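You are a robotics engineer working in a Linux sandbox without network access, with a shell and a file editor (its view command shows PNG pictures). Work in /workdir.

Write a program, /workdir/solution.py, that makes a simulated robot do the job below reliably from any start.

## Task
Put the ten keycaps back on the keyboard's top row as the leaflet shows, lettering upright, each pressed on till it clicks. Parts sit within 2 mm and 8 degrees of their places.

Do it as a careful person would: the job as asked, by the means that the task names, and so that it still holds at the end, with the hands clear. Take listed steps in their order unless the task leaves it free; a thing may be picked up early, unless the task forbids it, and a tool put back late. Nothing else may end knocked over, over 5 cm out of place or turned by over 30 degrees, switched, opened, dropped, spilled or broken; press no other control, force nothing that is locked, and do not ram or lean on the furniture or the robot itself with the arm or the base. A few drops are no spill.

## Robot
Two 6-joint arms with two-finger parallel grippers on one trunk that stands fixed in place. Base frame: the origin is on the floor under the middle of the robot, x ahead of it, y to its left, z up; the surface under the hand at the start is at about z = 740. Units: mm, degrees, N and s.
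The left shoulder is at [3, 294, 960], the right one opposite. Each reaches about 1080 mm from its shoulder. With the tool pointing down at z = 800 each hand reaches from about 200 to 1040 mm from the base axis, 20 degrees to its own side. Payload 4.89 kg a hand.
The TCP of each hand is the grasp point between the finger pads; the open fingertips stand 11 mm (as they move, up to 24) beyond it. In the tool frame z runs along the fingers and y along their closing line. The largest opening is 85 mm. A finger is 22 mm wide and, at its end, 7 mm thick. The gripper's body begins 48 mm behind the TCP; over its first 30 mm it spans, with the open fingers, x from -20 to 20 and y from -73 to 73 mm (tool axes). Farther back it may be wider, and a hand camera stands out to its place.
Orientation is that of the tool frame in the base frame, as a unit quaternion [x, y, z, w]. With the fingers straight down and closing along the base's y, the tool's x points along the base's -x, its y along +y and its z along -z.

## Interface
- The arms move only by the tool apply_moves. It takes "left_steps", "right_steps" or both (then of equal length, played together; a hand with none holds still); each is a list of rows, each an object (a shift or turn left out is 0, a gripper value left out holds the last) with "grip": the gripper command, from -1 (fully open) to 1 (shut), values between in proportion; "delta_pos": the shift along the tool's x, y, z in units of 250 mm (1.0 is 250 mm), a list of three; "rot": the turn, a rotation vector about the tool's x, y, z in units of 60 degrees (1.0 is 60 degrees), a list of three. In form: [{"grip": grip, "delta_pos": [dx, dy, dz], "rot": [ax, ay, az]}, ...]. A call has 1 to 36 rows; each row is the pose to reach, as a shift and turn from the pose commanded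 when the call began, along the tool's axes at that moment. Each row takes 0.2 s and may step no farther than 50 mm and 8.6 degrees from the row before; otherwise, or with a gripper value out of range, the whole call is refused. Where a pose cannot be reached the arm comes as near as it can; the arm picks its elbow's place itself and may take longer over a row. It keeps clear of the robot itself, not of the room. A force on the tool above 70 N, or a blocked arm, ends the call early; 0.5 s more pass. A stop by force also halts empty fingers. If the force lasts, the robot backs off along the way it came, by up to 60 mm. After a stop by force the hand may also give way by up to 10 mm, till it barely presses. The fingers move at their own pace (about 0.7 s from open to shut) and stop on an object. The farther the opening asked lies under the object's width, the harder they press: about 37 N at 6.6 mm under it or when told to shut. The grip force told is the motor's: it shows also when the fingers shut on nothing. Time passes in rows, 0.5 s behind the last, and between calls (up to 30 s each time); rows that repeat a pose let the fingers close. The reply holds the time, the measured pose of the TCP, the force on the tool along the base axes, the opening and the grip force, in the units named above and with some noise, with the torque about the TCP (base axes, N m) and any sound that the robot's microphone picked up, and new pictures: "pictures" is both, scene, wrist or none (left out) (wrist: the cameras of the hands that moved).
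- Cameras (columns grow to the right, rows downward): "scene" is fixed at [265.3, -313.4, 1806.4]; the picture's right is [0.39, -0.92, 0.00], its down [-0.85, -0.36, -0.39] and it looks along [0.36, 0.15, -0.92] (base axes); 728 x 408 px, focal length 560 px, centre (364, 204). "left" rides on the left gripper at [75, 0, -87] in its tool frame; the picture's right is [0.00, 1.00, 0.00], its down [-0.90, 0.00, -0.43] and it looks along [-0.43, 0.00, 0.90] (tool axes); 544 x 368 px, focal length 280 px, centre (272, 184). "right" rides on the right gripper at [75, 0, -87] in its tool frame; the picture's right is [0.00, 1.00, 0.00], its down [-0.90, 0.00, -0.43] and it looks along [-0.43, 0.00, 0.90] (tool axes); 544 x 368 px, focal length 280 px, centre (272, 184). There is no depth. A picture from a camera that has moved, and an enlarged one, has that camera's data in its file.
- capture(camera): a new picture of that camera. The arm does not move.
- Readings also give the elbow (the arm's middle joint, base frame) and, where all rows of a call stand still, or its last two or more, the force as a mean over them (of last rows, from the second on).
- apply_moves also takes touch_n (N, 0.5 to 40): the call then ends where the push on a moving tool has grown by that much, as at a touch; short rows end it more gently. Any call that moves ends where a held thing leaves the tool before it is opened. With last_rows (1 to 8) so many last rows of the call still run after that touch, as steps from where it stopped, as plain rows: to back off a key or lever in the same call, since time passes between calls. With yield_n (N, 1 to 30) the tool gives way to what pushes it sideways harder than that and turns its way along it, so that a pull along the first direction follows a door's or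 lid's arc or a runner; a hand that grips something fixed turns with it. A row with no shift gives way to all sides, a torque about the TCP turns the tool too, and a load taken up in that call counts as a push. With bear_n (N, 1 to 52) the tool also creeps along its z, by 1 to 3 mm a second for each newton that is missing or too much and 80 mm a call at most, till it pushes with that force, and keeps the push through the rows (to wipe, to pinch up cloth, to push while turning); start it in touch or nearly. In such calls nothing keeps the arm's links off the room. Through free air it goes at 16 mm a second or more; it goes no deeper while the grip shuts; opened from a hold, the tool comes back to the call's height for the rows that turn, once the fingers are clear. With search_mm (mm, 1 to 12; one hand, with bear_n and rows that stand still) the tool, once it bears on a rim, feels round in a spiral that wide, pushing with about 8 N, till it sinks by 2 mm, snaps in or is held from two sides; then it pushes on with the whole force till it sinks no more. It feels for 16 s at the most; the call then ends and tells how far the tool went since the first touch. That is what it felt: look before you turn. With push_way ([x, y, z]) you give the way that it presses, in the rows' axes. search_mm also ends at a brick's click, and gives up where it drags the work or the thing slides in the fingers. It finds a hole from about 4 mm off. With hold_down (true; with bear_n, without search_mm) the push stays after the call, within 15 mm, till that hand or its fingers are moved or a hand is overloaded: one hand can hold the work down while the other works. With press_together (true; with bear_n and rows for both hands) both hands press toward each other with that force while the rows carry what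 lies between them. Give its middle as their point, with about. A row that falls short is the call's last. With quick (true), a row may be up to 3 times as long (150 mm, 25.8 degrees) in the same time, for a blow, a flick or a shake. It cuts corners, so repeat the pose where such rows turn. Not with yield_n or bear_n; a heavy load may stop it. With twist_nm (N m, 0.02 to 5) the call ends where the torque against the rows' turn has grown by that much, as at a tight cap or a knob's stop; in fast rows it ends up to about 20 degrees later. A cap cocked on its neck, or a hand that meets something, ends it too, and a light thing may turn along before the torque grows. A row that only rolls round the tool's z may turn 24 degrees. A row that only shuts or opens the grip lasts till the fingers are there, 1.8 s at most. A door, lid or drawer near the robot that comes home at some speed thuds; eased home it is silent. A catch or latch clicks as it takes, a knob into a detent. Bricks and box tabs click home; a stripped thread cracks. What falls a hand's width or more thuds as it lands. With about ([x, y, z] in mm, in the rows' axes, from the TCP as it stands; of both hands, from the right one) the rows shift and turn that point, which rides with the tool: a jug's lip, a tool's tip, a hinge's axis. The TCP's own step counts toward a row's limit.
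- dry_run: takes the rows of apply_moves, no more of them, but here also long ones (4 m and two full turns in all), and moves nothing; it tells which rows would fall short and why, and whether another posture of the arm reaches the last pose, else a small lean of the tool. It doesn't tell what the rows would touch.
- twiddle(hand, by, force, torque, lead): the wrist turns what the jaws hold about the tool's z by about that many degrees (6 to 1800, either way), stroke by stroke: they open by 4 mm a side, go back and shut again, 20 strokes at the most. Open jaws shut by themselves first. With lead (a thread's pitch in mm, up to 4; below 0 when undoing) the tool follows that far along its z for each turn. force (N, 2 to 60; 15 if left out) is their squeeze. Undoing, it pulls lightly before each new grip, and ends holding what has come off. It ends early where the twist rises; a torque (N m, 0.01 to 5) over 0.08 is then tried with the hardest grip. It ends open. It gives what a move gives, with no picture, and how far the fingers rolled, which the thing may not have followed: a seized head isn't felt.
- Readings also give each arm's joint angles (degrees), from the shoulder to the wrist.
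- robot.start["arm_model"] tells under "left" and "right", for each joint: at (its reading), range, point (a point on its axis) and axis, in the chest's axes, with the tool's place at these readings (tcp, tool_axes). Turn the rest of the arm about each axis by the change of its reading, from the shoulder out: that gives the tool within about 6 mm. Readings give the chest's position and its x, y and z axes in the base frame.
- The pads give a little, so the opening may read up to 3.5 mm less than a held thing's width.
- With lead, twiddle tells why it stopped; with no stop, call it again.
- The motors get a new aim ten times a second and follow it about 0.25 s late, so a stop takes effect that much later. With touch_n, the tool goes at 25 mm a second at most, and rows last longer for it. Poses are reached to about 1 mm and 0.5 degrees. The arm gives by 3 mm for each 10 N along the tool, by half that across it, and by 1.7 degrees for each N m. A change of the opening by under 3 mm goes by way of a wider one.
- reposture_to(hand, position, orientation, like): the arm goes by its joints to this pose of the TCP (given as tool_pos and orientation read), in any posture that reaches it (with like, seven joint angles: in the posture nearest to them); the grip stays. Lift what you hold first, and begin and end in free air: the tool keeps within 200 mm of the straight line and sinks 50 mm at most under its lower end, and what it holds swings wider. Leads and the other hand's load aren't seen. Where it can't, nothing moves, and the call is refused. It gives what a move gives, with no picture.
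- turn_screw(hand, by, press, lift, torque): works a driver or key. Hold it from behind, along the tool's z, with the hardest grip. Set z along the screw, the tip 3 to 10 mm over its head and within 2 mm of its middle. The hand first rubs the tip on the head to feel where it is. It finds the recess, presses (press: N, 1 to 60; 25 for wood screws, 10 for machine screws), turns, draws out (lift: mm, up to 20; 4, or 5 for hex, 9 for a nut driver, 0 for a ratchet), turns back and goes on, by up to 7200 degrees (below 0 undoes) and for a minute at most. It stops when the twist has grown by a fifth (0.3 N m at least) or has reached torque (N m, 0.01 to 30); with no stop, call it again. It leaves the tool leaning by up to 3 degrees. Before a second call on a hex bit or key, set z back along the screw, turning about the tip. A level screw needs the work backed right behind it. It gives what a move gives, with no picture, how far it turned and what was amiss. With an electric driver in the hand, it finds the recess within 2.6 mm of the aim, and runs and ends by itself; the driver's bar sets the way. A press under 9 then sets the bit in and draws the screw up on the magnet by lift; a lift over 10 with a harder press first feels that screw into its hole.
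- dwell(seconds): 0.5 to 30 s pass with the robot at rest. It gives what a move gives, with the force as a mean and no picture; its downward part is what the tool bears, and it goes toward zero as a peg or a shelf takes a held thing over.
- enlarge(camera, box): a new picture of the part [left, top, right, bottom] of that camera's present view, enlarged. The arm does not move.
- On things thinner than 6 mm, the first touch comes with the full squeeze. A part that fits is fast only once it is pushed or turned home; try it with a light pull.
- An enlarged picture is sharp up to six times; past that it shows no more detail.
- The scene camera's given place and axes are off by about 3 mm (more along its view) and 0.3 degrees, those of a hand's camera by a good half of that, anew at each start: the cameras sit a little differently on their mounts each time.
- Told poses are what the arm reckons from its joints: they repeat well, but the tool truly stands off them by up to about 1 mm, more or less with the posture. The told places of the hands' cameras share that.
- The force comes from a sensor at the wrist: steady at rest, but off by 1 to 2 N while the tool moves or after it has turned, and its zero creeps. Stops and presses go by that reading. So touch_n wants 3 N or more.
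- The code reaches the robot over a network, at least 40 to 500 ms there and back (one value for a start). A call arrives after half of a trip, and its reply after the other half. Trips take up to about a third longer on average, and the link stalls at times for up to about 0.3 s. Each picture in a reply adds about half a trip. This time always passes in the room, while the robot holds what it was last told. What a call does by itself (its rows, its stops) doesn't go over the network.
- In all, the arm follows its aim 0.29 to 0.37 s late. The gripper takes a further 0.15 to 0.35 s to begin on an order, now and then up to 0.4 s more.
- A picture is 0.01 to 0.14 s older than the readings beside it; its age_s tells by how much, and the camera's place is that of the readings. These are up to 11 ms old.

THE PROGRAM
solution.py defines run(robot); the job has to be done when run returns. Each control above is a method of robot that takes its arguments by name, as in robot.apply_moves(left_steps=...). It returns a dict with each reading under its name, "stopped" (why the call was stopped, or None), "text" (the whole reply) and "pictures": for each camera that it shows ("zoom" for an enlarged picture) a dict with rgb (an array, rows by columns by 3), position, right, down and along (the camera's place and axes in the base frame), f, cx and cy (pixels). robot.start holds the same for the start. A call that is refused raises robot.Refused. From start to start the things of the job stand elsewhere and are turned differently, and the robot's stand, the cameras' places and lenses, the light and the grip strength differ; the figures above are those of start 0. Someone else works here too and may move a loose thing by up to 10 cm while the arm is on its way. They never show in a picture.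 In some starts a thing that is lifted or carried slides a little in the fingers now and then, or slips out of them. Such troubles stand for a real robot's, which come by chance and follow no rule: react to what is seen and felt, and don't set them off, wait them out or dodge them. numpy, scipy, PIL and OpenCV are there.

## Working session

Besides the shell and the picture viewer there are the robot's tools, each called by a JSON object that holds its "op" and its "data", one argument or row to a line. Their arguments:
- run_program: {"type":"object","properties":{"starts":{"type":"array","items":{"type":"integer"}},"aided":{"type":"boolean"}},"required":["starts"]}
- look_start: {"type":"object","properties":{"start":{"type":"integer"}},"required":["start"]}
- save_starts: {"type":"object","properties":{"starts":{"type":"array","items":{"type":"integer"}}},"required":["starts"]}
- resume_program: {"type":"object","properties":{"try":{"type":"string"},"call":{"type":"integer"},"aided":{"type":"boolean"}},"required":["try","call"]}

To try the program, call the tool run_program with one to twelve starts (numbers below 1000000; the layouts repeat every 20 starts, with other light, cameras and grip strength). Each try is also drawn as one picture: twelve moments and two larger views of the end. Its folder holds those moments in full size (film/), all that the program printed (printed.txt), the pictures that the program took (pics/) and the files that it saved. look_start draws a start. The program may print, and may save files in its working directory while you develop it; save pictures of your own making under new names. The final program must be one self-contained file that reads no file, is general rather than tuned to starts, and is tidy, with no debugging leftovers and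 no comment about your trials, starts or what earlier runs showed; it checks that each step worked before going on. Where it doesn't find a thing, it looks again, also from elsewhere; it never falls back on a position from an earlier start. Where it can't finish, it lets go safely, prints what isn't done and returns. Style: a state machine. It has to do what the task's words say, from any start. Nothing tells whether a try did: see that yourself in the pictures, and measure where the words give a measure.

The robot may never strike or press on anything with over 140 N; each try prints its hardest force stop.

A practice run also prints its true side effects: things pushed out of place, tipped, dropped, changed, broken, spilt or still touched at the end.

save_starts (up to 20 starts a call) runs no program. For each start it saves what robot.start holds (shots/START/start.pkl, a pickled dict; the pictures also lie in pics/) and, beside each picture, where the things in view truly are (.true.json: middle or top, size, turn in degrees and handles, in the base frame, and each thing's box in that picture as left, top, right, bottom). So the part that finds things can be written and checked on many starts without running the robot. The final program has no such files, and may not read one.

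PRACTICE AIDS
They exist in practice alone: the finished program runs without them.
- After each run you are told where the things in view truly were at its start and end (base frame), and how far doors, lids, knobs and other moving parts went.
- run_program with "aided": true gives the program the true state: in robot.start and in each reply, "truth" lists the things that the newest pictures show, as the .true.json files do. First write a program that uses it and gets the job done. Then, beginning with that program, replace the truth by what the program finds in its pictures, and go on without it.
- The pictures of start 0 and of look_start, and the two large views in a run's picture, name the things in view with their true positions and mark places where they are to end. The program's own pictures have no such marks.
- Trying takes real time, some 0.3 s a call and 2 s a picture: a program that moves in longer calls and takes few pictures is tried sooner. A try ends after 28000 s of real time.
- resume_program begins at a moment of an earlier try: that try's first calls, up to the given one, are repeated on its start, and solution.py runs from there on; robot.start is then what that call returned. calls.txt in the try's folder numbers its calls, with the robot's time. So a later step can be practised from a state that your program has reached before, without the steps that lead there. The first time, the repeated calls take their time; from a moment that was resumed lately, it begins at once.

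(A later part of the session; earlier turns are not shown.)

```bash
cd /workdir && sed -n 1,420p dev/body.py
```

```text
# ---------------------------------------------------------------- geometry

def turn(vector):
    return Rotation.from_rotvec(vector, degrees=True).as_matrix()


def wrap(angle):
    return (angle + 180) % 360 - 180


def downward(yaw, lean=0.0):
    """Tool orientation with the fingers down: at yaw 0 they close along the base's y; lean lifts the camera."""
    return turn(yaw * UP) @ np.diag([-1.0, 1.0, -1.0]) @ turn((0, lean, 0))


def at_height(point, z):
    return np.array([point[0], point[1], z])


def apart(first, second):
    """The distance between points as seen from above."""
    return np.linalg.norm((np.asarray(first) - second)[..., :2], axis=-1)


def grid(half_x, half_y, step):
    """Points of the plane z = 0, arranged as the pixels of a picture taken from above."""
    x, y = (np.arange(-round(half / step), round(half / step) + 1) * step for half in (half_x, half_y))
    x, y = np.meshgrid(x, -y)
    return np.dstack([x, y, np.zeros_like(x)])


def disc(diameter):
    size = 2 * int(diameter / 2) + 1
    return cv2.getStructuringElement(cv2.MORPH_ELLIPSE, (size, size))


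@dataclass
class Pose:
    position: np.ndarray
    rotation: np.ndarray

    @classmethod
    def of(cls, values):
        """The pose given by a shift and a rotation vector."""
        return cls(np.asarray(values[:3], float), turn(values[3:]))

    def __matmul__(self, other):
        return Pose(self.to_outer(other.position), self.rotation @ other.rotation)

    def inverse(self):
        return Pose(-self.position @ self.rotation, self.rotation.T)

    def to_outer(self, points):
        return self.position + np.asarray(points) @ self.rotation.T

    def to_inner(self, points):
        return (np.asarray(points) - self.position) @ self.rotation

    def shifted(self, shift):
        return Pose(self.position + shift, self.rotation)

    def at_height(self, z):
        return Pose(at_height(self.position, z), self.rotation)

    def offset_to(self, other):
        """Shift and rotation vector that lead to the other pose, along this pose's axes."""
        step = self.inverse() @ other
        return np.r_[step.position, Rotation.from_matrix(step.rotation).as_rotvec(degrees=True)]

    def near(self, other, distance, angle):
        offset = self.offset_to(other)
        return np.linalg.norm(offset[:3]) <= distance and np.linalg.norm(offset[3:]) <= angle

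    @property
    def yaw(self):
        return np.degrees(np.arctan2(-self.rotation[0, 1], self.rotation[1, 1]))

    @property
    def tilt(self):
        return np.degrees(np.arccos(np.clip(self.rotation[2, 2], -1, 1)))


def level(position, yaw):
    return Pose(np.asarray(position, float), turn(yaw * UP))


# ---------------------------------------------------------------- vision

class View:
    """A picture with the pose of its camera."""

    def __init__(self, picture, correction):
        self.rgb = picture['rgb']
        self.focal = picture['f']
        self.centre = np.array([picture['cx'], picture['cy']])
        axes = np.column_stack([picture[name] for name in ('right', 'down', 'along')])
        self.told = Pose(np.array(picture['position']), axes)
        self.pose = self.told @ Pose.of(correction)

    def project(self, points):
        local = self.pose.to_inner(points)
        return self.centre + self.focal * local[..., :2] / np.maximum(local[..., 2:], 1.0)

    def on_plane(self, pixels, z):
        flat = (np.asarray(pixels) - self.centre) / self.focal
        rays = np.insert(flat, 2, 1.0, axis=-1) @ self.pose.rotation.T
        return self.pose.position + rays * (z - self.pose.position[2]) / rays[..., 2:]

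    def scale(self, point):
        """Pixels per mm at this point."""
        return self.focal / max(self.pose.to_inner(point)[2], 1.0)

    def sample(self, image, points, border=cv2.BORDER_REPLICATE):
        pixels = (self.project(points) - 0.5).astype(np.float32)
        return cv2.remap(image, pixels, None, cv2.INTER_LINEAR, borderMode=border)

    def log_channels(self):
        return np.log(self.rgb.astype(np.float32) + 8).transpose(2, 0, 1)


@dataclass
class Cap:
    """A cap's pose lies on its top face, with x along the lettering and y toward the lettering's top.

    A cap whose lettering is hidden has no number; its pose and size are those of a level box around it.
    """
    number: Optional[int]
    pose: Pose
    match: float = 1.0
    size: tuple = (CAP_WIDTH, CAP_WIDTH, CAP_HEIGHT)

    def corners(self):
        return self.pose.to_outer(np.array(list(product((-0.5, 0.5), (-0.5, 0.5), (-1, 0)))) * self.size)


def draw_label(number):
    """The lettering of a cap, on 20 by 20 mm at 0.05 mm a pixel."""
    rings = [np.array([point.split(',') for point in ring.split()], float) + (101 * place, 0)
             for place, sign in enumerate(f'F{number}') for ring in GLYPHS[sign].split('/')]
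    corners = np.vstack(rings)
    middle = (corners.min(0) + corners.max(0)) / 2
    scale = np.array([4, -4]) * (1.0 if number < 10 else 0.823)
    canvas = np.zeros((1600, 1600), np.uint8)
    cv2.fillPoly(canvas, [np.int32((ring - middle) * scale + 800) for ring in rings], 1)
    return cv2.resize(canvas.astype(np.float32), (400, 400), interpolation=cv2.INTER_AREA)


def label_templates(points, blur):
    pixels = (points[..., :2] * (20, -20) + 199.5).astype(np.float32)
    return {n: cv2.remap(cv2.GaussianBlur(draw_label(n), (0, 0), 20 * blur), pixels, None, cv2.INTER_LINEAR)
            for n in SLOT}


COARSE_LABELS = label_templates(grid(6.6, 4.5, 0.3), 0.35)
FINE_POINTS = grid(6.6, 4.2, 0.2)
FINE_LABELS = label_templates(FINE_POINTS, 0.25)


def evened(patch):
    """A patch with its contrast evened out across shadows, as a unit vector."""
    patch = patch - cv2.GaussianBlur(patch, (0, 0), 4)
    power = cv2.GaussianBlur(patch ** 2, (0, 0), 4)
    values = (patch / np.sqrt(power + power.mean() + 1e-9)).ravel()
    return (values - values.mean()) / (values.std() * np.sqrt(values.size) + 1e-9)


def fit_label(view, ink, number, guess, tilt):
    """Refines a label's pose; tilt is how far its face may be expected to lean from the guess."""
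    wanted = evened(FINE_LABELS[number])
    restraint = 0.014 / np.array([20, 20, 20, tilt, tilt, 40])

    def errors(values):
        pixels = view.project((guess @ Pose.of(values)).to_outer(FINE_POINTS)) - 0.5
        seen = map_coordinates(ink, [pixels[..., 1], pixels[..., 0]], order=1, mode='nearest', output=float)
        return np.r_[evened(seen) - wanted, values * restraint]

    def slopes(values):
        return np.column_stack([errors(values + d) - errors(values - d) for d in 0.05 * np.eye(6)]) / 0.1

    fit = least_squares(errors, np.zeros(6), slopes, method='lm', x_scale=1.0, max_nfev=30, ftol=1e-4)
    return Cap(number, guess @ Pose.of(fit.x), 1 - np.sum(fit.fun[:-6] ** 2) / 2)


def read_label(view, plane, reach, numbers, tilt):
    """The best of these labels within reach of the plane's origin, at any turn; None if none matches."""
    scale = view.scale(plane.position)
    grey = cv2.GaussianBlur(view.rgb.max(2).astype(np.float32), (0, 0), max(0.5, 0.1 * scale))
    ink = 1 - grey / (cv2.morphologyEx(grey, cv2.MORPH_CLOSE, disc(3 * scale)) + 4)
    ink = cv2.GaussianBlur(ink, (0, 0), 0.2 * scale)
    points, places = grid(reach + 6.6, reach + 4.5, 0.3), grid(reach, reach, 0.3)
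    scores, guesses = Counter(), {}
    for angle in range(0, 360, 10):
        frame = plane @ level((0, 0, 0), angle)
        patch = view.sample(ink, frame.to_outer(points))
        for number in numbers:
            matches = cv2.matchTemplate(patch, COARSE_LABELS[number], cv2.TM_CCOEFF_NORMED)
            _, score, _, (column, row) = cv2.minMaxLoc(matches)
            if score > max(scores[number], 0.55):
                scores[number], guesses[number] = score, frame @ level(places[row, column], 0)
    fits = [fit_label(view, ink, number, guesses[number], tilt) for number, _ in scores.most_common(4)]
    return max((cap for cap in fits if cap.match >= GOOD_MATCH), key=lambda cap: cap.match, default=None)


def find_outline(view, around, reach):
    """The pale, blue or green box near a point that looks most like a cap from above; None if none does."""
    step, rim = 0.4, 30
    red, green, blue = view.log_channels()
    paleness = cv2.GaussianBlur(blue + 2 * (green - red), (0, 0), 0.25 * view.scale(around))
    points = grid(reach + rim * step, reach + rim * step, step)
    fits = []
    for yaw in range(0, 180, 4):
        places = level(around, yaw).to_outer(points)
        patch = view.sample(paleness, places)
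        down, right = (np.tanh(4 * (np.roll(patch, -2, axis) - np.roll(patch, 2, axis))) for axis in (0, 1))
        for width in (CAP_HEIGHT, 13.0, 15.5, CAP_WIDTH, 20.5):
            half_x, half_y = int(CAP_WIDTH / 2 / step), round(width / 2 / step)
            ends, sides = cv2.blur(right, (1, 2 * half_y - 3)), cv2.blur(down, (2 * half_x - 3, 1))
            edges = np.array([np.roll(ends, half_x, 1), -np.roll(ends, -half_x, 1),
                              np.roll(sides, half_y, 0), -np.roll(sides, -half_y, 0)])[:, rim:-rim, rim:-rim]
            _, score, _, (column, row) = cv2.minMaxLoc((edges.mean(0) + edges.min(0)) / 2)
            fits.append(Cap(None, level(places[row + rim, column + rim], yaw), score, (CAP_WIDTH, width, CAP_WIDTH)))
    cap = max(fits, key=lambda fit: fit.match)
    points = grid(22, 22, 0.5)
    patch = view.sample(paleness, cap.pose.to_outer(points), cv2.BORDER_REFLECT)
    inside = np.median(patch[np.all(np.abs(points[..., :2]) < np.array(cap.size[:2]) / 2 - 1, axis=2)])
    outside = np.percentile(patch[np.abs(points).max(2) > 11], 70)
    cap.contrast = inside - outside  # DEV
    if getattr(find_outline, 'raw', False): return cap  # DEV
    return cap if cap.match > FAINT_OUTLINE and inside - outside > 0.22 else None


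def cap_blobs(view):
    """Pixels of cap-sized patches that are paler, bluer or greener than their ground, the clearest first."""
    step, z = 2.0, TABLE + CAP_HEIGHT
    half = 1.25 * (view.pose.position[2] - z)
    points = view.on_plane([view.centre[0], FINGER_ROW / 2], z) + grid(half, half, step)
    red, green, blue = view.log_channels()
    strength = 0
    for feature in (blue, green - red + 3):
        flat = np.uint8(np.clip(40 * view.sample(feature, points), 0, 255))
        solid = cv2.morphologyEx(cv2.medianBlur(flat, 5), cv2.MORPH_OPEN, disc(10 / step))
        ground = np.maximum(cv2.medianBlur(flat, 21), cv2.morphologyEx(solid, cv2.MORPH_OPEN, disc(28 / step)))
        strength = np.maximum(strength, (solid.astype(np.float32) - ground) / 40)
    strength = cv2.GaussianBlur(strength, (0, 0), 4 / step)
    pixels = view.project(points)
    peaks = (strength == cv2.dilate(strength, disc(20 / step))) & (strength > 0.2)
    peaks &= np.all((pixels > 8) & (pixels < (view.rgb.shape[1] - 8, FINGER_ROW)), axis=2)
    return pixels[peaks][np.argsort(-strength[peaks])]


def stem_pixels(view):
    """Middles of the red patches that have the size of a switch stem."""
    red, green, _ = cv2.GaussianBlur(view.rgb.astype(np.float32), (0, 0), 0.8).transpose(2, 0, 1)
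    _, _, boxes, middles = cv2.connectedComponentsWithStats(np.uint8(red > 1.6 * green + 8))
    pixels = []
    for (left, top, width, height, area), middle in zip(boxes[1:], middles[1:] + 0.5):
        whole = left > 1 and top > 1 and left + width < red.shape[1] - 1 and top + height < FINGER_ROW
        if whole and 5 < np.sqrt(area) / view.scale(view.on_plane(middle, STEM_Z)) < 12:
            pixels.append(middle)
    return np.reshape(pixels, (-1, 2))


def stem_places(row):
    return row.to_outer([(SLOT[n], 0, STEM_Z - SEATED_Z) for n in WANTED])


def find_row(view):
    """The row's frame, from the pattern of its bare stems; None if too few of them show."""
    spots = view.on_plane(stem_pixels(view), STEM_Z) @ (1, 1j, 0)
    pattern = np.array([SLOT[n] for n in WANTED])
    first, second, slot_a, slot_b = np.meshgrid(spots, spots, pattern, pattern)
    wide = slot_b - slot_a > 4 * PITCH
    heading = (second - first)[wide] / (slot_b - slot_a)[wide]
    origin = first[wide] - heading * slot_a[wide]
    if not len(origin):
        return None
    misses = np.abs((origin[:, None] + heading[:, None] * pattern)[..., None] - spots).min(2)
    scores = np.maximum(1 - (misses / 3) ** 2, 0).sum(1) * (np.abs(np.abs(heading) - 1) < 0.1)
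    best = scores.argmax()
    if scores[best] < 8.2:
        return None
    return level((origin[best].real, origin[best].imag, SEATED_Z), np.angle(heading[best], deg=True))


def calibrate(views, row):
    """The correction of a camera's mount, and the row's frame, that make its views of the stems agree."""
    seen = [stem_pixels(view) for view in views]
    restraint = 0.3 / np.array([4, 4, 8, 0.25, 0.25, 0.25, 20, 20, 5])

    def row_at(values):
        return row @ level((values[6], values[7], 0), values[8])

    def errors(values):
        stems, found = stem_places(row_at(values))[:, :2], []
        for view, pixels in zip(views, seen):
            view.pose = view.told @ Pose.of(values[:6])
            misses = view.on_plane(pixels, STEM_Z)[:, None, :2] - stems
            found.append(misses[np.arange(len(misses)), np.linalg.norm(misses, axis=2).argmin(1)].ravel())
        return np.concatenate(found + [values * restraint])

    fit = least_squares(errors, np.zeros(9), loss='soft_l1', f_scale=0.5)
    fit = least_squares(errors, fit.x, loss='cauchy', f_scale=0.5)
    agreeing = np.sum(np.linalg.norm(fit.fun[:-9].reshape(-1, 2), axis=1) < 1.2)
    print('DEV calibration', fit.x.round(2), agreeing, [len(s) for s in seen], np.abs(fit.fun[:-9]).mean().round(2))
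    return (fit.x[:6], row_at(fit.x)) if agreeing >= 15 else None


# ---------------------------------------------------------------- room for the hand

class TableMap:
    """How high things may stand on the table, judged from where bare wood shows."""
    STEP = 2.0
    TRAY_FLOOR, TRAY_RIM = 4.0, 9.0
    LEAFLET_SLOPE, LEAFLET_HEIGHT = 1.6, 265.0

    def __init__(self, row, views):
        self.frame = row.at_height(TABLE) @ level(KEYBOARD_MIDDLE, 0)
        local = grid(640, 420, self.STEP)
        self.cells = self.frame.to_outer(local)
        wood = np.any([view.sample(self.wood_in(view), self.cells, cv2.BORDER_CONSTANT) for view in views], axis=0)
        covered = cv2.morphologyEx(np.uint8(~wood), cv2.MORPH_OPEN, disc(26 / self.STEP))
        self.height = np.where(cv2.erode(covered, disc(16 / self.STEP)), self.TRAY_FLOOR, self.TRAY_RIM * covered)
        self.height[np.all(np.abs(local[..., :2]) <= KEYBOARD_HALF, axis=2)] = PLATE_Z - TABLE
        # Whatever stands well behind the keyboard is taken to rise as the leaflet does.
        self.standing = (local[..., 1] > 2 * KEYBOARD_HALF[1]) & (covered > 0)
        for line in np.flatnonzero(self.standing.any(1))[::-1]:
            risen = self.height[line + 1] + self.LEAFLET_SLOPE * self.STEP
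            self.height[line] = covered[line] * np.clip(risen, self.TRAY_RIM, self.LEAFLET_HEIGHT)

    @staticmethod
    def wood_in(view):
        red, _, blue = view.log_channels()
        warmth = cv2.GaussianBlur(red - blue, (0, 0), 0.8)
        usual = np.percentile(warmth[:FINGER_ROW], 85)
        return np.uint8((warmth > 0.55 * usual) & (view.rgb[..., 0] > 55))

    def index(self, points):
        steps = np.rint(self.frame.to_inner(points) / self.STEP).astype(int)
        rows, columns = self.height.shape
        return np.clip(rows // 2 - steps[..., 1], 0, rows - 1), np.clip(columns // 2 + steps[..., 0], 0, columns - 1)

    def free_spot(self, near, taken):
        """The place on the table nearest to the given one with room for a leaning hand."""
        room = self.STEP * cv2.distanceTransform(np.uint8(self.height == 0), cv2.DIST_L2, 5)
        for place in taken:
            room = np.minimum(room, apart(self.cells, place))
        cost = apart(self.cells, near) - 5 * np.minimum(room, 70)
        return self.cells[np.unravel_index(cost.argmin(), cost.shape)]


def block_heights(points, blocks):
    """The height under each point of level blocks, each given by the pose of its top and its half sizes."""
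    heights = np.full(points.shape[:-1], TABLE)
    for top, half in blocks:
        inside = np.all(np.abs(top.to_inner(points)[..., :2]) <= half, axis=-1)
        heights = np.maximum(heights, inside * top.position[2])
    return heights


def hand_shape(closed, opened, margin):
    """Points that fill the hand, in its frame, while the fingers go between two openings."""
    near, far = closed / 2, opened / 2
    boxes = [((-FINGER_HALF, near, 14), (FINGER_HALF, far + 7, FINGERTIP), margin),
             ((-FINGER_HALF, near, -5), (FINGER_HALF, far + 14, 13), margin),
             ((-20, 0, -30), (20, 45, -8), 2 * margin),
             ((-20, 0, -72), (20, 70, -33), 2 * margin),
             ((-60, 0, -130), (100, 42, -74), 2 * margin)]
    halves = [list(product(np.linspace(low[0] - grow, high[0] + grow, 9), np.linspace(low[1] - grow, high[1] + grow, 5),
                           np.linspace(low[2], high[2], 3))) for low, high, grow in boxes]
    return np.vstack([np.vstack(halves) * (1, side, 1) for side in (-1, 1)])


def rise_needed(poses, shape, heights):
    """How far each pose must rise for a shape to clear the ground; below 0 if it may still sink."""
    points = np.array([pose.to_outer(shape) for pose in poses])
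    return (heights(points) - points[..., 2]).max(1)


def alike(first, second):
    """Whether two poses of the tool put the fingers at about the same places."""
    return any(first.near(second @ level((0, 0, 0), angle), 20, 12) for angle in (0, 180))


def fingertips_at(point, rotation):
    """The tool's pose that puts the middle between the fingertips at this point."""
    return Pose(point - FINGERTIP * rotation[:, 2], rotation)


# ---------------------------------------------------------------- hands

class Interrupted(Exception):
    """A move through free air didn't get to its end."""


class Hand:
    """One arm with its gripper and camera. All moves start from the measured pose."""

    def __init__(self, robot, side, parking):
        self.robot, self.side = robot, side
        self.outward = 1 if side == 'left' else -1
        self.parking = Pose(np.array([*parking, SURVEY_Z]), downward(0))
        self.reply = robot.start
        self.height_error = 0.0
        self.correction = np.zeros(6)
        self.lens = View(robot.start['pictures'][side], self.correction)
        self.mount = self.pose.inverse() @ self.lens.told
        self.asked_gap = OPEN
        self.clicked = False
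        self.slots = set()

    @property
    def pose(self):
        position = np.array(self.reply[f'{self.side}_tool_pos']) - self.height_error * UP
        return Pose(position, Rotation.from_quat(self.reply[f'{self.side}_orientation']).as_matrix())

    @property
    def tip(self):
        return self.pose.to_outer(FINGERTIP * UP)
```

```bash
cd /workdir && sed -n 420,780p dev/body.py
```

```text
        return self.pose.to_outer(FINGERTIP * UP)

    @property
    def gap(self):
        return self.reply[f'{self.side}_finger_gap']

    @property
    def holds_cap(self):
        return self.gap > self.asked_gap + 2.5 and self.reply[f'{self.side}_grasp_force'] > 3

    def steps_to(self, poses):
        """The rows that lead through these poses; their turns go on smoothly past half a turn."""
        steps, last = [], np.zeros(3)
        for pose in poses:
            shift, rotation = self.pose.offset_to(pose).reshape(2, 3)
            other_way = rotation * (1 - 360 / max(np.linalg.norm(rotation), 1e-6))
            last = min(rotation, other_way, key=lambda option: np.linalg.norm(option - last))
            steps.append({'delta_pos': (shift / 250).tolist(), 'rot': (last / 60).tolist()})
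        return steps

    def send(self, steps, **options):
        """Plays the steps; True if they all ran."""
        self.reply = self.robot.apply_moves(**{f'{self.side}_steps': steps}, **options)
        self.clicked |= 'snap' in str(self.reply.get('heard', ''))
        if self.reply['stopped'] or self.reply.get('heard'): print('DEV   ', self.side, self.reply['time_s'], self.pose.position.round(1), self.reply[f'{self.side}_wrist_force'], self.gap, self.reply['stopped'], self.reply.get('heard'))  # DEV
        return not self.reply['stopped']

    def path(self, waypoints, stride, swing):
        """Poses along straight lines through the waypoints; the wrist never turns past its back."""
        poses = [self.pose]
        for goal in waypoints:
            ends = [goal]
            if abs(goal.yaw - poses[-1].yaw) > 150:
                middle = (goal.position + poses[-1].position) / 2
                ends.insert(0, Pose(middle, downward((goal.yaw + poses[-1].yaw) / 2)))
            for end in ends:
                start, offset = poses[-1], poses[-1].offset_to(end)
                count = int(np.ceil(max(np.linalg.norm(offset[:3]) / stride, np.linalg.norm(offset[3:]) / swing)))
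                poses += [start @ Pose.of(offset * (index + 1) / count) for index in range(count)]
        return poses[1:] or poses

    def follow(self, waypoints, stride=40.0, **options):
        """Moves through the waypoints; True if nothing stopped the hand."""
        poses = self.path(waypoints, stride, 7.5)
        for first in range(0, len(poses), 20):
            steps = self.steps_to(poses[first:first + 20])
            if not self.send(steps + steps[-1:], **options):
                return False
        return True

    def go(self, *waypoints, **options):
        """Moves through free air and makes sure that the hand has arrived."""
        for way in (waypoints, waypoints[-1:], waypoints[-1:]):
            if not self.follow(way, **options):
                raise Interrupted(self.reply['stopped'])
            if self.pose.near(waypoints[-1], 2.5, 2.5):
                return
        raise Interrupted('the arm fell short')

    def rise(self):
        self.go(self.pose.at_height(max(self.pose.position[2], WORK_Z)), stride=10.0)

    def feel(self, shift, force):
        """Creeps by this shift; True if the hand met something with this force on the way."""
        return not self.follow([self.pose.shifted(shift)], 1.0, touch_n=force)

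    def reaches(self, *waypoints):
        steps = self.steps_to(self.path(waypoints, 400, 80))
        return 'fall short' not in self.robot.dry_run(**{f'{self.side}_steps': steps})['text']

    def set_gap(self, gap):
        self.asked_gap = gap
        self.send([{'grip': 1 - 2 * gap / OPEN}])

    def look(self):
        return View(self.robot.capture(camera=self.side)['pictures'][self.side], self.correction)

    def zoom(self, point, radius):
        """An enlarged view of the surroundings of a point."""
        self.lens.pose = self.pose @ self.mount @ Pose.of(self.correction)
        size = np.array(self.lens.rgb.shape[1::-1], float)
        half = size * np.clip(radius * self.lens.scale(point) / size[1], 1 / 12, 1 / 2)
        middle = np.clip(self.lens.project(point), half, size - half)
        box = np.clip(np.r_[middle - half, middle + half], 0, np.r_[size, size])
        return View(self.robot.enlarge(camera=self.side, box=box.tolist())['pictures']['zoom'], self.correction)

    def read(self, plane, reach=9.0, numbers=SLOT, tilt=1.0):
        return read_label(self.zoom(plane.position, reach + 9), plane, reach, numbers, tilt)


# ---------------------------------------------------------------- the job

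class State(Enum):
    FIND_ROW = auto()
    CALIBRATE = auto()
    SURVEY = auto()
    FEEL_TABLE = auto()
    CHOOSE = auto()
    SEARCH = auto()
    APPROACH = auto()
    GRASP = auto()
    CARRY = auto()
    SEAT = auto()
    VERIFY = auto()
    PRESS = auto()
    SET_DOWN = auto()
    ROLL = auto()
    RECOVER = auto()
    INSPECT = auto()
    FINISH = auto()
    DONE = auto()


# Every loop of states leads through one of these.
MOST_VISITS = {State.FIND_ROW: 5, State.CHOOSE: 250, State.RECOVER: 30, State.FINISH: 3}


@dataclass
class Grasp:
    pose: Pose
    opening: float
    square: bool        # by the cap's front and back, as it must be held over its stem
    cost: float


class Job:
    """The state machine: each state is the method of its name and returns the next state."""

    def __init__(self, robot):
        self.robot = robot
        self.hands = [Hand(robot, 'left', (420, 380)), Hand(robot, 'right', (420, -330))]
        self.hand = self.hands[0]
        self.row = None
        self.row_in_doubt = False
        self.map = None
        self.bench = None           # the free spot where a cap was last set down
        self.loose = {}             # number -> Cap
        self.seated = set(FIXED)
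        self.last_seen = {}         # number -> where to look first for a cap that has gone
        self.dismissed = []         # places of outlines where no cap could be gripped
        self.attempts = Counter()
        self.retried = False
        self.visits = Counter()
        self.number = None          # the cap being worked on
        self.plan = None            # its Grasp
        self.held = None            # the Cap in the tool's frame
        self.target = None          # its pose when seated
        self.misses = []            # poses of the grips that have failed on it
        self.sighted = False        # a search has only just seen it clearly
        self.pushes = 0
        self.presses = 0
        self.home = False           # it has clicked, or stands as low as a seated cap after a press

    def run(self, state=State.FIND_ROW):
        while state is not State.DONE:
            dev_checkpoint(self, state)  # DEV
            self.visits[state] += 1
            if self.visits[state] > MOST_VISITS.get(state, np.inf):
                state = State.DONE if state is State.FINISH else State.FINISH
                continue
            try:
                state = getattr(self, state.name.lower())()
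            except (Interrupted, self.robot.Refused) as trouble:
                print(f'{state.name} was interrupted: {trouble}')
                state = State.RECOVER
        missing = [f'F{n}' for n in sorted(set(WANTED) - self.seated)]
        print(f'Not done: {", ".join(missing)} not seated.' if missing else 'All ten keycaps are seated.')

    # ------------------------------------------------------------ places and heights

    def slot(self, number):
        return self.row @ level((SLOT[number], 0, 0), 0)

    def beside_keyboard(self, along, back, z):
        """A point given from the keyboard's middle."""
        return at_height(self.row.to_outer(KEYBOARD_MIDDLE + (along, back, 0)), z)

    def over_keyboard(self, point, margin=0.0):
        return np.all(np.abs(self.row.to_inner(point) - KEYBOARD_MIDDLE)[:2] <= KEYBOARD_HALF + margin)

    def in_place(self, cap, slot):
        """Whether a cap stands on the stem of this slot, pressed home or not."""
        offset = slot.offset_to(cap.pose)
        return np.hypot(*offset[:2]) < 2.5 and offset[2] < 6 and np.linalg.norm(offset[3:]) < 8

    def other_caps(self):
        return [cap for number, cap in self.loose.items() if number != self.number]

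    def keyboard_heights(self, points):
        blocks = [(*KEYBOARD_MIDDLE[:2], PLATE_Z, KEYBOARD_HALF), (*KEYS_MIDDLE, SEATED_Z, KEYS_HALF)]
        blocks += [(x, 0, SEATED_Z, CAP_WIDTH / 2) for x in [-2 * PITCH] + [SLOT[n] for n in self.seated]]
        blocks += [(SLOT[n], 0, z, half) for n in set(SLOT) - self.seated for z, half in ((SWITCH_Z, 7), (STEM_Z, 4))]
        return block_heights(points, [(self.row @ level((x, y, z - SEATED_Z), 0), half) for x, y, z, half in blocks])

    def ground_heights(self, points):
        return np.maximum(self.keyboard_heights(points), TABLE + self.map.height[self.map.index(points)])

    def obstacle_heights(self, points):
        tops = [(level(cap.pose.position, cap.pose.yaw), CAP_WIDTH / 2) for cap in self.other_caps()]
        return np.maximum(self.ground_heights(points), block_heights(points, tops))

    def free_spot(self):
        taken = [cap.pose.position for cap in self.other_caps()] + self.dismissed
        return self.map.free_spot(self.beside_keyboard(0, -150, TABLE), taken)

    # ------------------------------------------------------------ moving

    def route(self, hand, goal):
        """Waypoints to a goal: up first, and sideways travel or turning only well in front of the leaflet."""
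        start = hand.pose.at_height(max(hand.pose.position[2], WORK_Z))
        if self.row is None or start.near(goal, 15, 15):
            return start, goal
        ends = [pose.shifted(-self.row.rotation[:, 1] * max(self.row.to_inner(pose.position)[1] + 40, 0))
                for pose in (start, goal)]
        return (start, *ends, goal)

    def travel(self, goal):
        self.hand.go(*self.route(self.hand, goal))

    def skim(self, goal):
        """Carries the held cap to above a goal, so low that it would come to no harm if it fell."""
        hand = self.hand
        z = hand.pose.position[2]
        waypoints = [pose.at_height(z) for pose in self.route(hand, goal.at_height(WORK_Z))]
        poses = [hand.pose] + hand.path(waypoints, 15, 7)
        shape = hand_shape(0, CAP_WIDTH, 12) + max(self.held.corners()[:, 2].max() - FINGERTIP, 0) * UP
        rises = rise_needed(poses, shape, lambda points: np.maximum(self.obstacle_heights(points), TABLE + 9))
        index = np.arange(len(poses))
        rises = (rises - 8 * np.abs(index - index[:, None])).max(1) + CARRY_GAP
        poses = [pose.shifted(rise * UP) for pose, rise in zip(poses, rises)]
        print('DEV   skim', (z + rises - FINGERTIP - TABLE).round().astype(int).tolist())
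        hand.go(poses[0], stride=10.0)
        hand.go(*poses[1:], stride=20.0)

    def park(self, hand):
        if not hand.pose.near(hand.parking, 10, 10):
            hand.go(*self.route(hand, hand.parking))

    def use(self, hand):
        """Makes this hand the working one, with the other out of its way."""
        for other in self.hands:
            if other is not hand:
                self.park(other)
        self.hand = hand

    def hands_for(self, point):
        """Both hands, the one on the point's side of the keyboard first."""
        middle = self.beside_keyboard(0, 0, TABLE)[1] / 2 if self.row else 0
        return self.hands if point[1] >= middle else self.hands[::-1]

    def go_over(self, point):
        """Brings a hand to this point, with its camera toward the robot; False if none gets there."""
        goal = Pose(np.asarray(point, float), downward(0))
        for hand in self.hands_for(point):
            self.use(hand)
            if hand.reaches(*self.route(hand, goal)):
                self.travel(goal)
                return True
        return False

    def let_go(self):
        self.hand.set_gap(max(READY, self.hand.gap + 5))
        self.held = None
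        self.hand.rise()

    # ------------------------------------------------------------ looking

    def blobs(self, view):
        """Where a view shows something that may be a cap."""
        pairs = [(view.on_plane(pixel, SEATED_Z + 5), view.on_plane(pixel, TABLE + CAP_HEIGHT))
                 for pixel in cap_blobs(view)[:24]]
        return [high if self.over_keyboard(high) else low for high, low in pairs]

    def row_by_lettering(self, view):
        """The row's frame from a cap that never came off; None if the view shows none."""
        for pixel in cap_blobs(view)[:14]:
            cap = self.hand.read(level(view.on_plane(pixel, SEATED_Z), 0), 25.0, FIXED)
            if cap:
                slot = level(at_height(cap.pose.position, SEATED_Z), cap.pose.yaw)
                return slot @ level((-SLOT[cap.number], 0, 0), 0)
        return None

    def is_known(self, point):
        known = [cap.pose.position for cap in self.other_caps()] + [self.slot(n).position for n in self.seated]
        return apart(known, point).min() < 9

    def identify(self, plane, reach, numbers):
        """The cap near a plane's origin: by one of these labels, else by its outline; None if there is none."""
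        view = self.hand.zoom(plane.position, reach + 14)
        cap = read_label(view, plane, reach, numbers, 12.0 if self.over_keyboard(plane.position) else 3.0)
        if cap:
            return cap
        cap = find_outline(view, plane.position, min(reach, 12.0))
        if cap is None or self.is_known(cap.pose.position) or self.map.standing[self.map.index(cap.pose.position)]:
            return None
        ground = np.median(self.ground_heights(cap.pose.to_outer(grid(6, 4, 2))))
        middle = view.on_plane(view.project(cap.pose.position), ground + 7)
        return replace(cap, pose=level(at_height(middle, ground + cap.size[2]), cap.pose.yaw))

    def measure_held(self):
        """Updates the held cap's pose in the hand; False if its lettering doesn't show there."""
        cap = self.hand.read(self.hand.pose @ self.held.pose, 6.0, [self.number], tilt=6.0)
        if cap:
            self.held = replace(cap, pose=self.hand.pose.inverse() @ cap.pose)
            print('DEV   held', self.held.pose.position.round(2), (self.held.pose.rotation[:, 2]).round(3), round(self.held.pose.yaw, 1), round(cap.match, 3))
        return cap is not None

    def lose_cap(self, place):
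        self.loose.pop(self.number, None)
        self.last_seen[self.number] = place
        return State.CHOOSE

    # ------------------------------------------------------------ planning a grip

    def on_bench(self, cap):
        """Whether a cap with hidden lettering lies where a hand has room to roll it."""
        return cap.number is None and self.bench is not None and apart(cap.pose.position, self.bench) < 30

    def grasps(self, cap):
        """The ways to grip a cap, the best first."""
        corners = cap.corners()
        deepest = corners.mean(0) - (cap.size[2] / 2 - 2) * UP
        # The fingers are wider than the cap: their overhang is kept away from a seated neighbour.
        aside = 5 * ((self.number - 1 in self.seated) - (self.number + 1 in self.seated))
        stances = [(0, shift) for shift in (-8, -5, 0, 5, 8)]
        if self.over_keyboard(deepest, 30):
            stances += [(-30, shift) for shift in (-14, -12, -10, -8, -6)]
        if self.on_bench(cap):
            stances = [(ROLL_FROM, 0)]
        wanted_yaw, leeway = (55 * self.hand.outward, 92) if self.on_bench(cap) else (0, 135)
        options = []
        for frame, quarter in product((cap.pose, self.row), range(4)):
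            facing = frame @ level((0, 0, 0), 90 * quarter)
            skew = abs(wrap(4 * (facing.yaw - cap.pose.yaw)) / 4)
            aligned = frame is cap.pose and cap.size[1 - quarter % 2] == CAP_WIDTH
            square = aligned and cap.number is not None and quarter % 2 == 0
            if abs(facing.yaw - wanted_yaw) >= leeway or not aligned and self.on_bench(cap):
                continue
            width = np.ptp(corners @ downward(facing.yaw)[:, 1])
            opening = width + (4.5 if cap.number and aligned and cap.pose.tilt < 10 else 8)
            rotations = [downward(facing.yaw, lean) for lean, _ in stances]
            poses = [fingertips_at(deepest + shift * rotation[:, 0], rotation)
                     for (_, shift), rotation in zip(stances, rotations)]
            # The hand must stay clear of the keys; it finds the lower things by feel.
            sure, tight, wide = (np.maximum(rise_needed(poses, hand_shape(width, opening, margin), heights) + 1, 0)
                                 for margin, heights in [(1, self.keyboard_heights), (1, self.obstacle_heights),
                                                         (7, self.obstacle_heights)])
            wanted_shift = aside * (quarter - 1) * square
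            handicap = (2.5 * (not square) + (2 + skew / 6) * (not aligned)
                        + 20 * abs(facing.rotation[2, 1]) + abs(facing.yaw - wanted_yaw) / 300)
            for index, (lean, shift) in enumerate(stances):
                pose = poses[index].shifted(sure[index] * UP)
                cost = (handicap + tight[index] + 0.1 * wide[index] + (3 if lean else 0.2 * abs(shift - wanted_shift))
                        + 4 * sum(alike(pose, missed) for missed in self.misses))
                options.append(Grasp(pose, opening, square, cost))
        return sorted(options, key=lambda grasp: grasp.cost)

    def plan_grasp(self, cap):
        """Takes the best grip that the working hand reaches; False if there is no good one."""
        grasps = self.grasps(cap)
        print('DEV   grasps', [(round(g.pose.yaw), round(180 - g.pose.tilt), round(g.cost, 1)) for g in grasps[:12:2]])
```

```bash
cd /workdir && sed -n 780,1140p dev/body.py; cat dev/harness.py
```

```text
        print('DEV   grasps', [(round(g.pose.yaw), round(180 - g.pose.tilt), round(g.cost, 1)) for g in grasps[:12:2]])
        refused = []
        for grasp in grasps:
            if any(grasp.pose.near(pose, 20, 5) for pose in refused):
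                continue
            if self.hand.reaches(*self.route(self.hand, grasp.pose.at_height(WORK_Z)), grasp.pose):
                self.plan = grasp
                return True
            refused.append(grasp.pose)
        return False

    # ------------------------------------------------------------ states

    def find_row(self):
        """Finds the row by its bare stems or, where few of them are left, by the caps that stayed on."""
        for hand in self.hands:
            hand.set_gap(READY)
        for x, y in [(690, 0), (600, 0), (690, -200), (690, 200), (760, 0), (500, 0), (560, -250), (560, 250)]:
            if not self.go_over((x, y, SURVEY_Z)):
                continue
            view = self.hand.look()
            row = find_row(view) or self.row_by_lettering(view)
            if row:
                self.row, self.row_in_doubt = row, False
                return State.CALIBRATE
        print('The top row of the keyboard was not found.')
        return State.FINISH

    def calibrate(self):
        """Each hand views the stems from several sides, and learns which slots it reaches."""
        for hand in self.hands[::-1]:
            self.use(hand)
            spot = self.slot(3 if hand.outward > 0 else 8).position
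            views = []
            for yaw, z in [(0, WORK_Z + 70), (90, WORK_Z + 10), (0, WORK_Z), (-90, WORK_Z + 10)]:
                goal = Pose(at_height(spot, z), downward(self.row.yaw + 90 + yaw))
                if hand.reaches(*self.route(hand, goal)):
                    self.travel(goal)
                    views.append(hand.look())
            result = calibrate(views, self.row)
            if result:
                hand.correction, self.row = result
            elif self.visits[State.CALIBRATE] == 1:
                print(f'The {hand.side} camera sees the stems poorly.')
                return State.FIND_ROW
            hand.slots.clear()
            for number in WANTED:
                beyond = self.slot(number).to_outer((45 * hand.outward, 0, 0))
                if hand.reaches(*(Pose(at_height(beyond, WORK_Z), downward(self.row.yaw + yaw)) for yaw in (0, 180))):
                    hand.slots.add(number)
            print('DEV', hand.side, sorted(hand.slots), self.row.position.round(2), round(self.row.yaw, 2))
        return State.SURVEY

    def survey(self):
        """Maps the table and reads the caps on it."""
        views, self.number = [], None
        for along, back in [(0, 110), (-270, 110), (-270, -40), (-270, -200), (270, -200), (270, -40), (270, 110)]:
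            if not self.go_over(self.beside_keyboard(along, back, SURVEY_Z)):
                continue
            views.append(self.hand.look())
            for point in self.blobs(views[-1]):
                if set(WANTED) - self.seated - set(self.loose) and not (self.is_known(point) or self.over_keyboard(point)):
                    cap = self.hand.read(level(point, 0))
                    print('DEV   blob', point.round(0), cap and (cap.number, cap.pose.position.round(1), round(cap.pose.yaw), round(cap.match, 3)))
                    if cap and cap.number not in self.seated:
                        self.loose[cap.number] = cap
        if not views:
            raise Interrupted('no hand gets over the table')
        self.map = TableMap(self.row, views)
        cv2.imwrite('map.png', np.uint8(np.clip(np.sqrt(self.map.height) * 20, 0, 255)))  # DEV
        return State.FEEL_TABLE

    def feel_table(self):
        """A light touch on the table tells each hand how high its fingertips are."""
        spot = Pose(self.free_spot(), downward(0))
        for hand in self.hands[::-1]:
            self.use(hand)
            self.travel(spot.at_height(WORK_Z))
            hand.go(spot.at_height(TABLE + FINGERTIP + 14), stride=5.0, touch_n=5)
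            if hand.feel(-20 * UP, 4) and abs(hand.tip[2] - TABLE) < 6:
                print('DEV table', hand.tip[2] - TABLE)
                hand.height_error += hand.tip[2] - TABLE
            hand.rise()
        return State.CHOOSE

    def choose(self):
        """Takes the next cap, and a hand that can grip it."""
        waiting = [n for n in WANTED if n not in self.seated and self.attempts[n] < ATTEMPTS]
        if not waiting or self.row_in_doubt:
            return State.INSPECT
        if self.number != waiting[0]:
            self.number, self.presses, self.sighted = waiting[0], 0, False
            self.misses.clear()
        self.attempts[self.number] += 1
        cap = self.loose.get(self.number)
        if cap is None:
            return State.SEARCH
        hands = self.hands_for(cap.pose.position)
        if self.on_bench(cap):
            hands = [self.hands[0] if self.bench[1] > 0 else self.hands[1]]
        elif self.row.to_inner(cap.pose.position)[1] < 60:     # farther back, no arm reaches across the leaflet
            hands = sorted(hands, key=lambda hand: self.number not in hand.slots)
        for hand in hands:
            self.use(hand)
            if self.plan_grasp(cap):
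                return State.APPROACH
        print(f'F{self.number} is out of reach.')
        return self.lose_cap(cap.pose.position) if cap.number else self.dismiss(cap)

    def dismiss(self, cap):
        self.dismissed.append(cap.pose.position)
        return self.lose_cap(self.last_seen.get(self.number, cap.pose.position))

    def search(self):
        """Looks for the cap's lettering or its outline: near where it was, then all over the table."""
        place = self.last_seen.get(self.number, self.beside_keyboard(0, 0, TABLE))
        along, back, _ = self.row.to_inner(place) - KEYBOARD_MIDDLE
        spots = [(np.clip(along, -330, 330), np.clip(back + 40, -240, 110))]
        spots += sorted(product((-330, -110, 110, 330), (110, -20, -150, -240)),
                        key=lambda spot: apart(spot, (along, back + 40)))
        for spot in spots:
            if not self.go_over(self.beside_keyboard(*spot, SURVEY_Z - 30)):
                continue
            points = sorted(self.blobs(self.hand.look()), key=lambda point: apart(point, place))[:12]
            if spot is spots[0]:
                points.insert(0, at_height(place, self.ground_heights(place) + CAP_HEIGHT))
            found = []
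            for point in points:
                cap = self.identify(level(point, 0), 20.0, [self.number])
                print('DEV   blob', point.round(0), cap and (cap.number, cap.pose.position.round(1), round(cap.pose.yaw), round(cap.match, 3), cap.size[1]))
                if cap is None:
                    continue
                if cap.number:
                    found = [cap]
                    break
                cap.match -= 0.15 * sum(apart(cap.pose.position, other) < 10 for other in self.dismissed)
                if cap.match > FAINT_OUTLINE:
                    found.append(cap)
            if found:
                cap = max(found, key=lambda cap: cap.match - apart(cap.pose.position, place) / 500)
                self.loose[self.number], self.sighted = cap, cap.match > CLEAR_OUTLINE
                return State.CHOOSE
        print(f'F{self.number} was not found.')
        self.attempts[self.number] = ATTEMPTS
        return State.CHOOSE

    def approach(self):
        """Looks closely at the cap: whether it is still there, is the right one, and how it lies."""
        hand, expected = self.hand, self.loose[self.number]
        place = expected.pose.position
        if expected.number:
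            self.travel(Pose(at_height(self.plan.pose.position, max(place[2] + 70, WORK_Z)), downward(self.plan.pose.yaw)))
            plane = expected.pose
        else:       # an outline is true only from straight above
            rotation = downward(-90 * self.hands_for(place)[0].outward)
            self.travel(Pose(at_height(place - rotation @ hand.mount.position, place[2] + 80), rotation))
            plane = level(place - 10 * UP, 0)
        beside = {cap.number for cap in self.other_caps() if 12 < apart(cap.pose.position, place) < 40}
        cap = self.identify(plane, 15.0, set(SLOT) - self.seated - beside)
        if self.sighted and (cap is None or expected.number and not cap.number):
            cap = expected      # a cap that leans on something shows well only from one side
        self.sighted = False
        print('DEV   cap', cap and (cap.number, cap.pose.position.round(1), round(cap.pose.yaw, 1), round(cap.pose.tilt, 1), round(cap.match, 3), cap.size[1], expected.pose.offset_to(cap.pose).round(1)))
        if cap is None:
            return self.lose_cap(place) if expected.number else self.dismiss(expected)
        if cap.number not in (None, self.number):
            self.loose[cap.number] = cap
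            return self.lose_cap(self.last_seen.get(self.number, place))
        self.loose[self.number] = cap
        if cap.number and self.in_place(cap, self.slot(self.number)) and self.presses < 2:
            self.target = level(at_height(cap.pose.position, SEATED_Z), self.row.yaw)
            return State.PRESS
        if cap.number != expected.number or self.on_bench(cap) != self.on_bench(expected):
            return State.CHOOSE
        return State.GRASP if self.plan_grasp(cap) else State.CHOOSE

    def grasp(self):
        """Feels down around the cap, grips it and tries whether it comes up freely."""
        hand, cap, plan = self.hand, self.loose[self.number], self.plan
        if abs(hand.gap - plan.opening) > 1:
            hand.set_gap(plan.opening)
        self.travel(plan.pose.at_height(max(hand.pose.position[2], WORK_Z)))
        over = plan.pose.shifted((cap.size[2] + 2) * UP)
        hand.go(over, stride=5.0, touch_n=6)
        if hand.feel(plan.pose.position - over.position, 4):
            hand.follow([hand.pose.shifted(1.2 * UP)])
        depth = cap.corners()[:, 2].max() - hand.pose.to_outer((FINGER_HALF, 0, FINGERTIP))[2]
        print('DEV   depth', round(depth, 1), 'tip', hand.tip.round(1), round(hand.pose.yaw), round(180 - hand.pose.tilt), hand.reply[f'{hand.side}_wrist_force'])
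        if depth >= LEAST_GRIP_DEPTH:
            hand.set_gap((CAP_WIDTH if cap.number else CAP_HEIGHT) - SQUEEZE)
            print('DEV   gap', hand.gap, hand.reply[f'{hand.side}_grasp_force'], hand.reply[f'{hand.side}_wrist_force'])
        held = replace(cap, pose=hand.pose.inverse() @ cap.pose)
        if not hand.holds_cap or hand.feel(4 * UP, 5):
            self.let_go()
            self.misses.append(plan.pose)
            return self.dismiss(cap) if cap.number is None and len(self.misses) % 4 == 0 else State.CHOOSE
        del self.loose[self.number]
        self.held, self.pushes, self.presses = held, 0, 0
        self.misses.clear()
        if self.on_bench(cap):
            return State.ROLL
        square = plan.square and held.pose.tilt > 170 and depth >= 5
        return State.CARRY if square and self.number in hand.slots else State.SET_DOWN

    def carry(self):
        """Brings the cap over its stem, and finds its place from a seated cap that it doesn't hide."""
        hand, slot = self.hand, self.slot(self.number)
        self.skim(slot @ self.held.pose.inverse())
        if not self.measure_held():
            return State.SET_DOWN
        toward_camera = self.row.rotation[:, 0] @ hand.pose.rotation[:, 0]
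        steps = {n: SLOT[n] - SLOT[self.number] for n in self.seated}
        reference = min((n for n in steps if not -35 < steps[n] * toward_camera < 0), key=lambda n: abs(steps[n]))
        self.target = slot
        if abs(steps[reference]) < 60:
            neighbour = hand.read(self.slot(reference), 6.0, [reference])
            if neighbour is None or not self.slot(reference).near(neighbour.pose, 8, 8):
                self.row_in_doubt = True
                return State.SET_DOWN
            print('DEV   neighbour', reference, self.slot(reference).offset_to(neighbour.pose).round(2))
            self.target = slot.shifted(neighbour.pose.position - self.slot(reference).position)
        return State.SEAT

    def seat(self):
        """Lines the cap up over its stem and pushes till it clicks."""
        hand = self.hand
        over = self.target.shifted((CAP_HEIGHT + 3) * UP)
        hand.go(over @ self.held.pose.inverse(), stride=5.0)
        if not self.measure_held():
            return State.SET_DOWN
        hand.go(over @ self.held.pose.inverse())
        # Fingers that overhang a seated cap would wedge on it: they only leave the cap on its stem.
        overhang = any(abs(SLOT[n] - SLOT[self.number] - self.target.to_inner(hand.tip)[0]) < 21 for n in self.seated)
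        hand.clicked = False
        hand.feel(-(CAP_HEIGHT + (0.5 if overhang else 12)) * UP, 10)
        print('DEV   pushed', self.target.offset_to(hand.pose @ self.held.pose).round(2), hand.clicked, overhang)
        self.home = hand.clicked
        self.pushes += 1
        if self.home or overhang or not hand.holds_cap or self.pushes >= 3:
            self.let_go()
            return State.VERIFY
        return State.CARRY

    def verify(self):
        """Looks whether the cap stands on its stem."""
        cap = self.hand.read(self.target, 9.0, [self.number], tilt=6.0)
        if cap is None:
            return self.lose_cap(self.target.position)
        print('DEV   verify', self.target.offset_to(cap.pose).round(2), self.home)
        self.loose[self.number] = cap
        if not self.in_place(cap, self.target):
            return State.CHOOSE
        if not self.home:
            return State.PRESS if self.presses < 2 else State.CHOOSE
        del self.loose[self.number]
        self.seated.add(self.number)
        print(f'F{self.number} is seated.')
        return State.CHOOSE

    def press(self):
        """Presses a cap that stands on its stem home with the shut fingertips."""
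        hand = self.hand
        self.presses += 1
        over = fingertips_at(self.target.position + 9 * UP, downward(self.row.yaw + 90))
        self.travel(over.at_height(WORK_Z))
        hand.set_gap(SHUT)
        hand.go(over, stride=5.0, touch_n=6)
        hand.clicked = False
        hand.feel(-19 * UP, 10)
        self.home = hand.clicked or hand.tip[2] < SEATED_Z + 1.5
        print('DEV   pressed', hand.tip.round(2), hand.clicked)
        hand.rise()
        hand.set_gap(READY)
        return State.VERIFY

    def set_down(self):
        """Lays the held cap on a free spot that both hands reach, for a new grip."""
        hand = self.hand
        self.bench = self.free_spot()
        self.last_seen[self.number] = self.bench
        turns = sorted((yaw - hand.pose.yaw for yaw in (-90, 90)), key=abs)
        goals = [Pose(at_height(self.bench, WORK_Z), turn(angle * UP) @ hand.pose.rotation) for angle in turns]
        self.skim(goals[0] if hand.reaches(goals[0]) else goals[1])
        hand.feel(-40 * UP, 4)
        pose = hand.pose @ self.held.pose
        self.loose[self.number] = replace(self.held, pose=level(at_height(pose.position, TABLE + self.held.size[2]), pose.yaw))
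        self.let_go()
        return State.CHOOSE

    def roll(self):
        """Turns the held cap onto its next face and lays it down again."""
        hand, yaw = self.hand, 90 * self.hand.outward
        place = self.last_seen[self.number] = at_height(self.bench, TABLE + 18)
        hand.go(hand.pose.shifted((place[2] - hand.tip[2]) * UP), stride=10.0)
        hand.go(*(fingertips_at(place, downward(yaw, lean)) for lean in np.linspace(ROLL_FROM, ROLL_TO, 13)), stride=10.0)
        hand.feel(-16 * UP, 4)
        print('DEV   rolled', hand.tip.round(1), hand.gap)
        self.loose[self.number] = replace(self.held, pose=level(at_height(hand.tip, TABLE + self.held.size[2]), 0))
        self.let_go()
        hand.go(Pose(at_height(hand.tip, WORK_Z), downward(yaw)))
        return State.CHOOSE

    def recover(self):
        """Backs away upward after a stop, and goes on from what the hand still holds."""
        hand = self.hand
        place = hand.tip
        hand.follow([hand.pose.shifted(10 * UP)], 5.0)
        if self.held and hand.holds_cap:
            return State.SET_DOWN
        if self.held:
            print(f'F{self.number} has slipped out of the fingers.')
            self.held = None
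            self.lose_cap(place)
        above = hand.pose.at_height(max(hand.pose.position[2], WORK_Z))
        hand.go(above, Pose(above.position, downward(above.yaw)), stride=10.0)
        hand.set_gap(READY)
        return State.CHOOSE if self.map else State.FIND_ROW

    def inspect(self):
        """Reads the whole row; caps that don't sit as they should are taken up again."""
        found = {}
        for first in (1, 5, 9):
            if self.go_over(at_height(self.slot(first + 1).position, WORK_Z + 30)):
                found.update({n: self.hand.read(self.slot(n), 9.0, [n], tilt=3.0) for n in range(first, first + 4) if n in self.seated})
        if not all(found.get(n) and self.slot(n).near(found[n].pose, 7, 8) for n in FIXED):
            self.row_in_doubt = True
            return State.FIND_ROW
        self.row_in_doubt = False
        drift = np.median([cap.pose.position - self.slot(n).position for n, cap in found.items() if cap], axis=0)
        self.row = self.row.shifted(at_height(drift, 0))
        print('DEV   drift', drift.round(2))
        for number in self.seated - set(FIXED):
            cap, slot = found.get(number), self.slot(number)
            print('DEV   inspect', number, cap and slot.offset_to(cap.pose).round(1))
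            if not (cap and self.in_place(cap, slot) and cap.pose.position[2] < SEATED_Z + drift[2] + 2):
                self.seated.remove(number)
                self.loose[number] = cap or Cap(number, slot)
        missing = set(WANTED) - self.seated
        if any(self.attempts[n] < ATTEMPTS for n in missing):
            return State.CHOOSE
        if missing and not self.retried:
            self.retried, self.dismissed = True, []
            self.attempts.clear()
            return State.CHOOSE
        return State.FINISH

    def finish(self):
        """Lays down what a hand still holds, and takes both hands away."""
        if self.held:
            self.hand.feel(-60 * UP, 4)
            self.let_go()
        for hand in sorted(self.hands, key=lambda hand: hand is not self.hand):
            self.park(hand)
        return State.DONE


def run(robot):
    Job(robot).run()


# ======== DEV harness
import pickle, sys, types, io, os, builtins
np.set_printoptions(suppress=True, legacy='1.25')
_sol = types.ModuleType('sol'); sys.modules['sol'] = _sol
for _n, _c in list(globals().items()):
    if isinstance(_c, type) and _c.__module__ == __name__:
        _c.__module__ = 'sol'; setattr(_sol, _n, _c)


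def print(*a):
    line = ' '.join(map(str, a))
    with open('dev.txt', 'a') as f: f.write(line + '\n')
    if line.startswith(('All', 'Not')): builtins.print(line)


class Counting:
    def __init__(self, robot, calls=0):
        self._r, self.calls, self.Refused, self.start = robot, calls, robot.Refused, robot.start
        self.last = robot.start

    def __getattr__(self, name):
        f = getattr(self._r, name)
        def call(**k):
            self.calls += 1
            self.last = f(**k)
            return self.last
        return call


_saved = {}
def dev_checkpoint(job, state):
    print('DEV', state.name, job.number, job.hand.side, 't', job.robot.last.get('time_s'), 'call', job.robot.calls)
    class P(pickle.Pickler):
        def persistent_id(self, o):
            if isinstance(o, Counting): return 'robot'
            if isinstance(o, np.ndarray) and o.nbytes > 200000:
                key = f'a{id(o)}'
                if key not in _saved:
                    _saved[key] = o
                    np.savez_compressed(f'ck_{key}.npz', a=o.astype(np.float32) if o.dtype == np.float64 else o)
                return key
    with open('checkpoints.pkl', 'ab') as f:
        b = io.BytesIO(); P(b).dump((job, state)); pickle.dump((job.robot.calls, state.name, b.getvalue()), f)


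def dev_restore(robot, run_name, call, name=None):
    d = f'/workdir/runs/{run_name}/'
    f = open(d + 'checkpoints.pkl', 'rb'); found = None
    while True:
        try: c, n, b = pickle.load(f)
        except EOFError: break
        if c == call and (name is None or n == name) and found is None: found = b
    counting = Counting(robot, call) if robot is not None else None
    class U(pickle.Unpickler):
        def persistent_load(self, k):
            return counting if k == 'robot' else np.load(d + f'ck_{k}.npz')['a']
    return U(io.BytesIO(found)).load()


def run(robot):
    Job(Counting(robot)).run()
```

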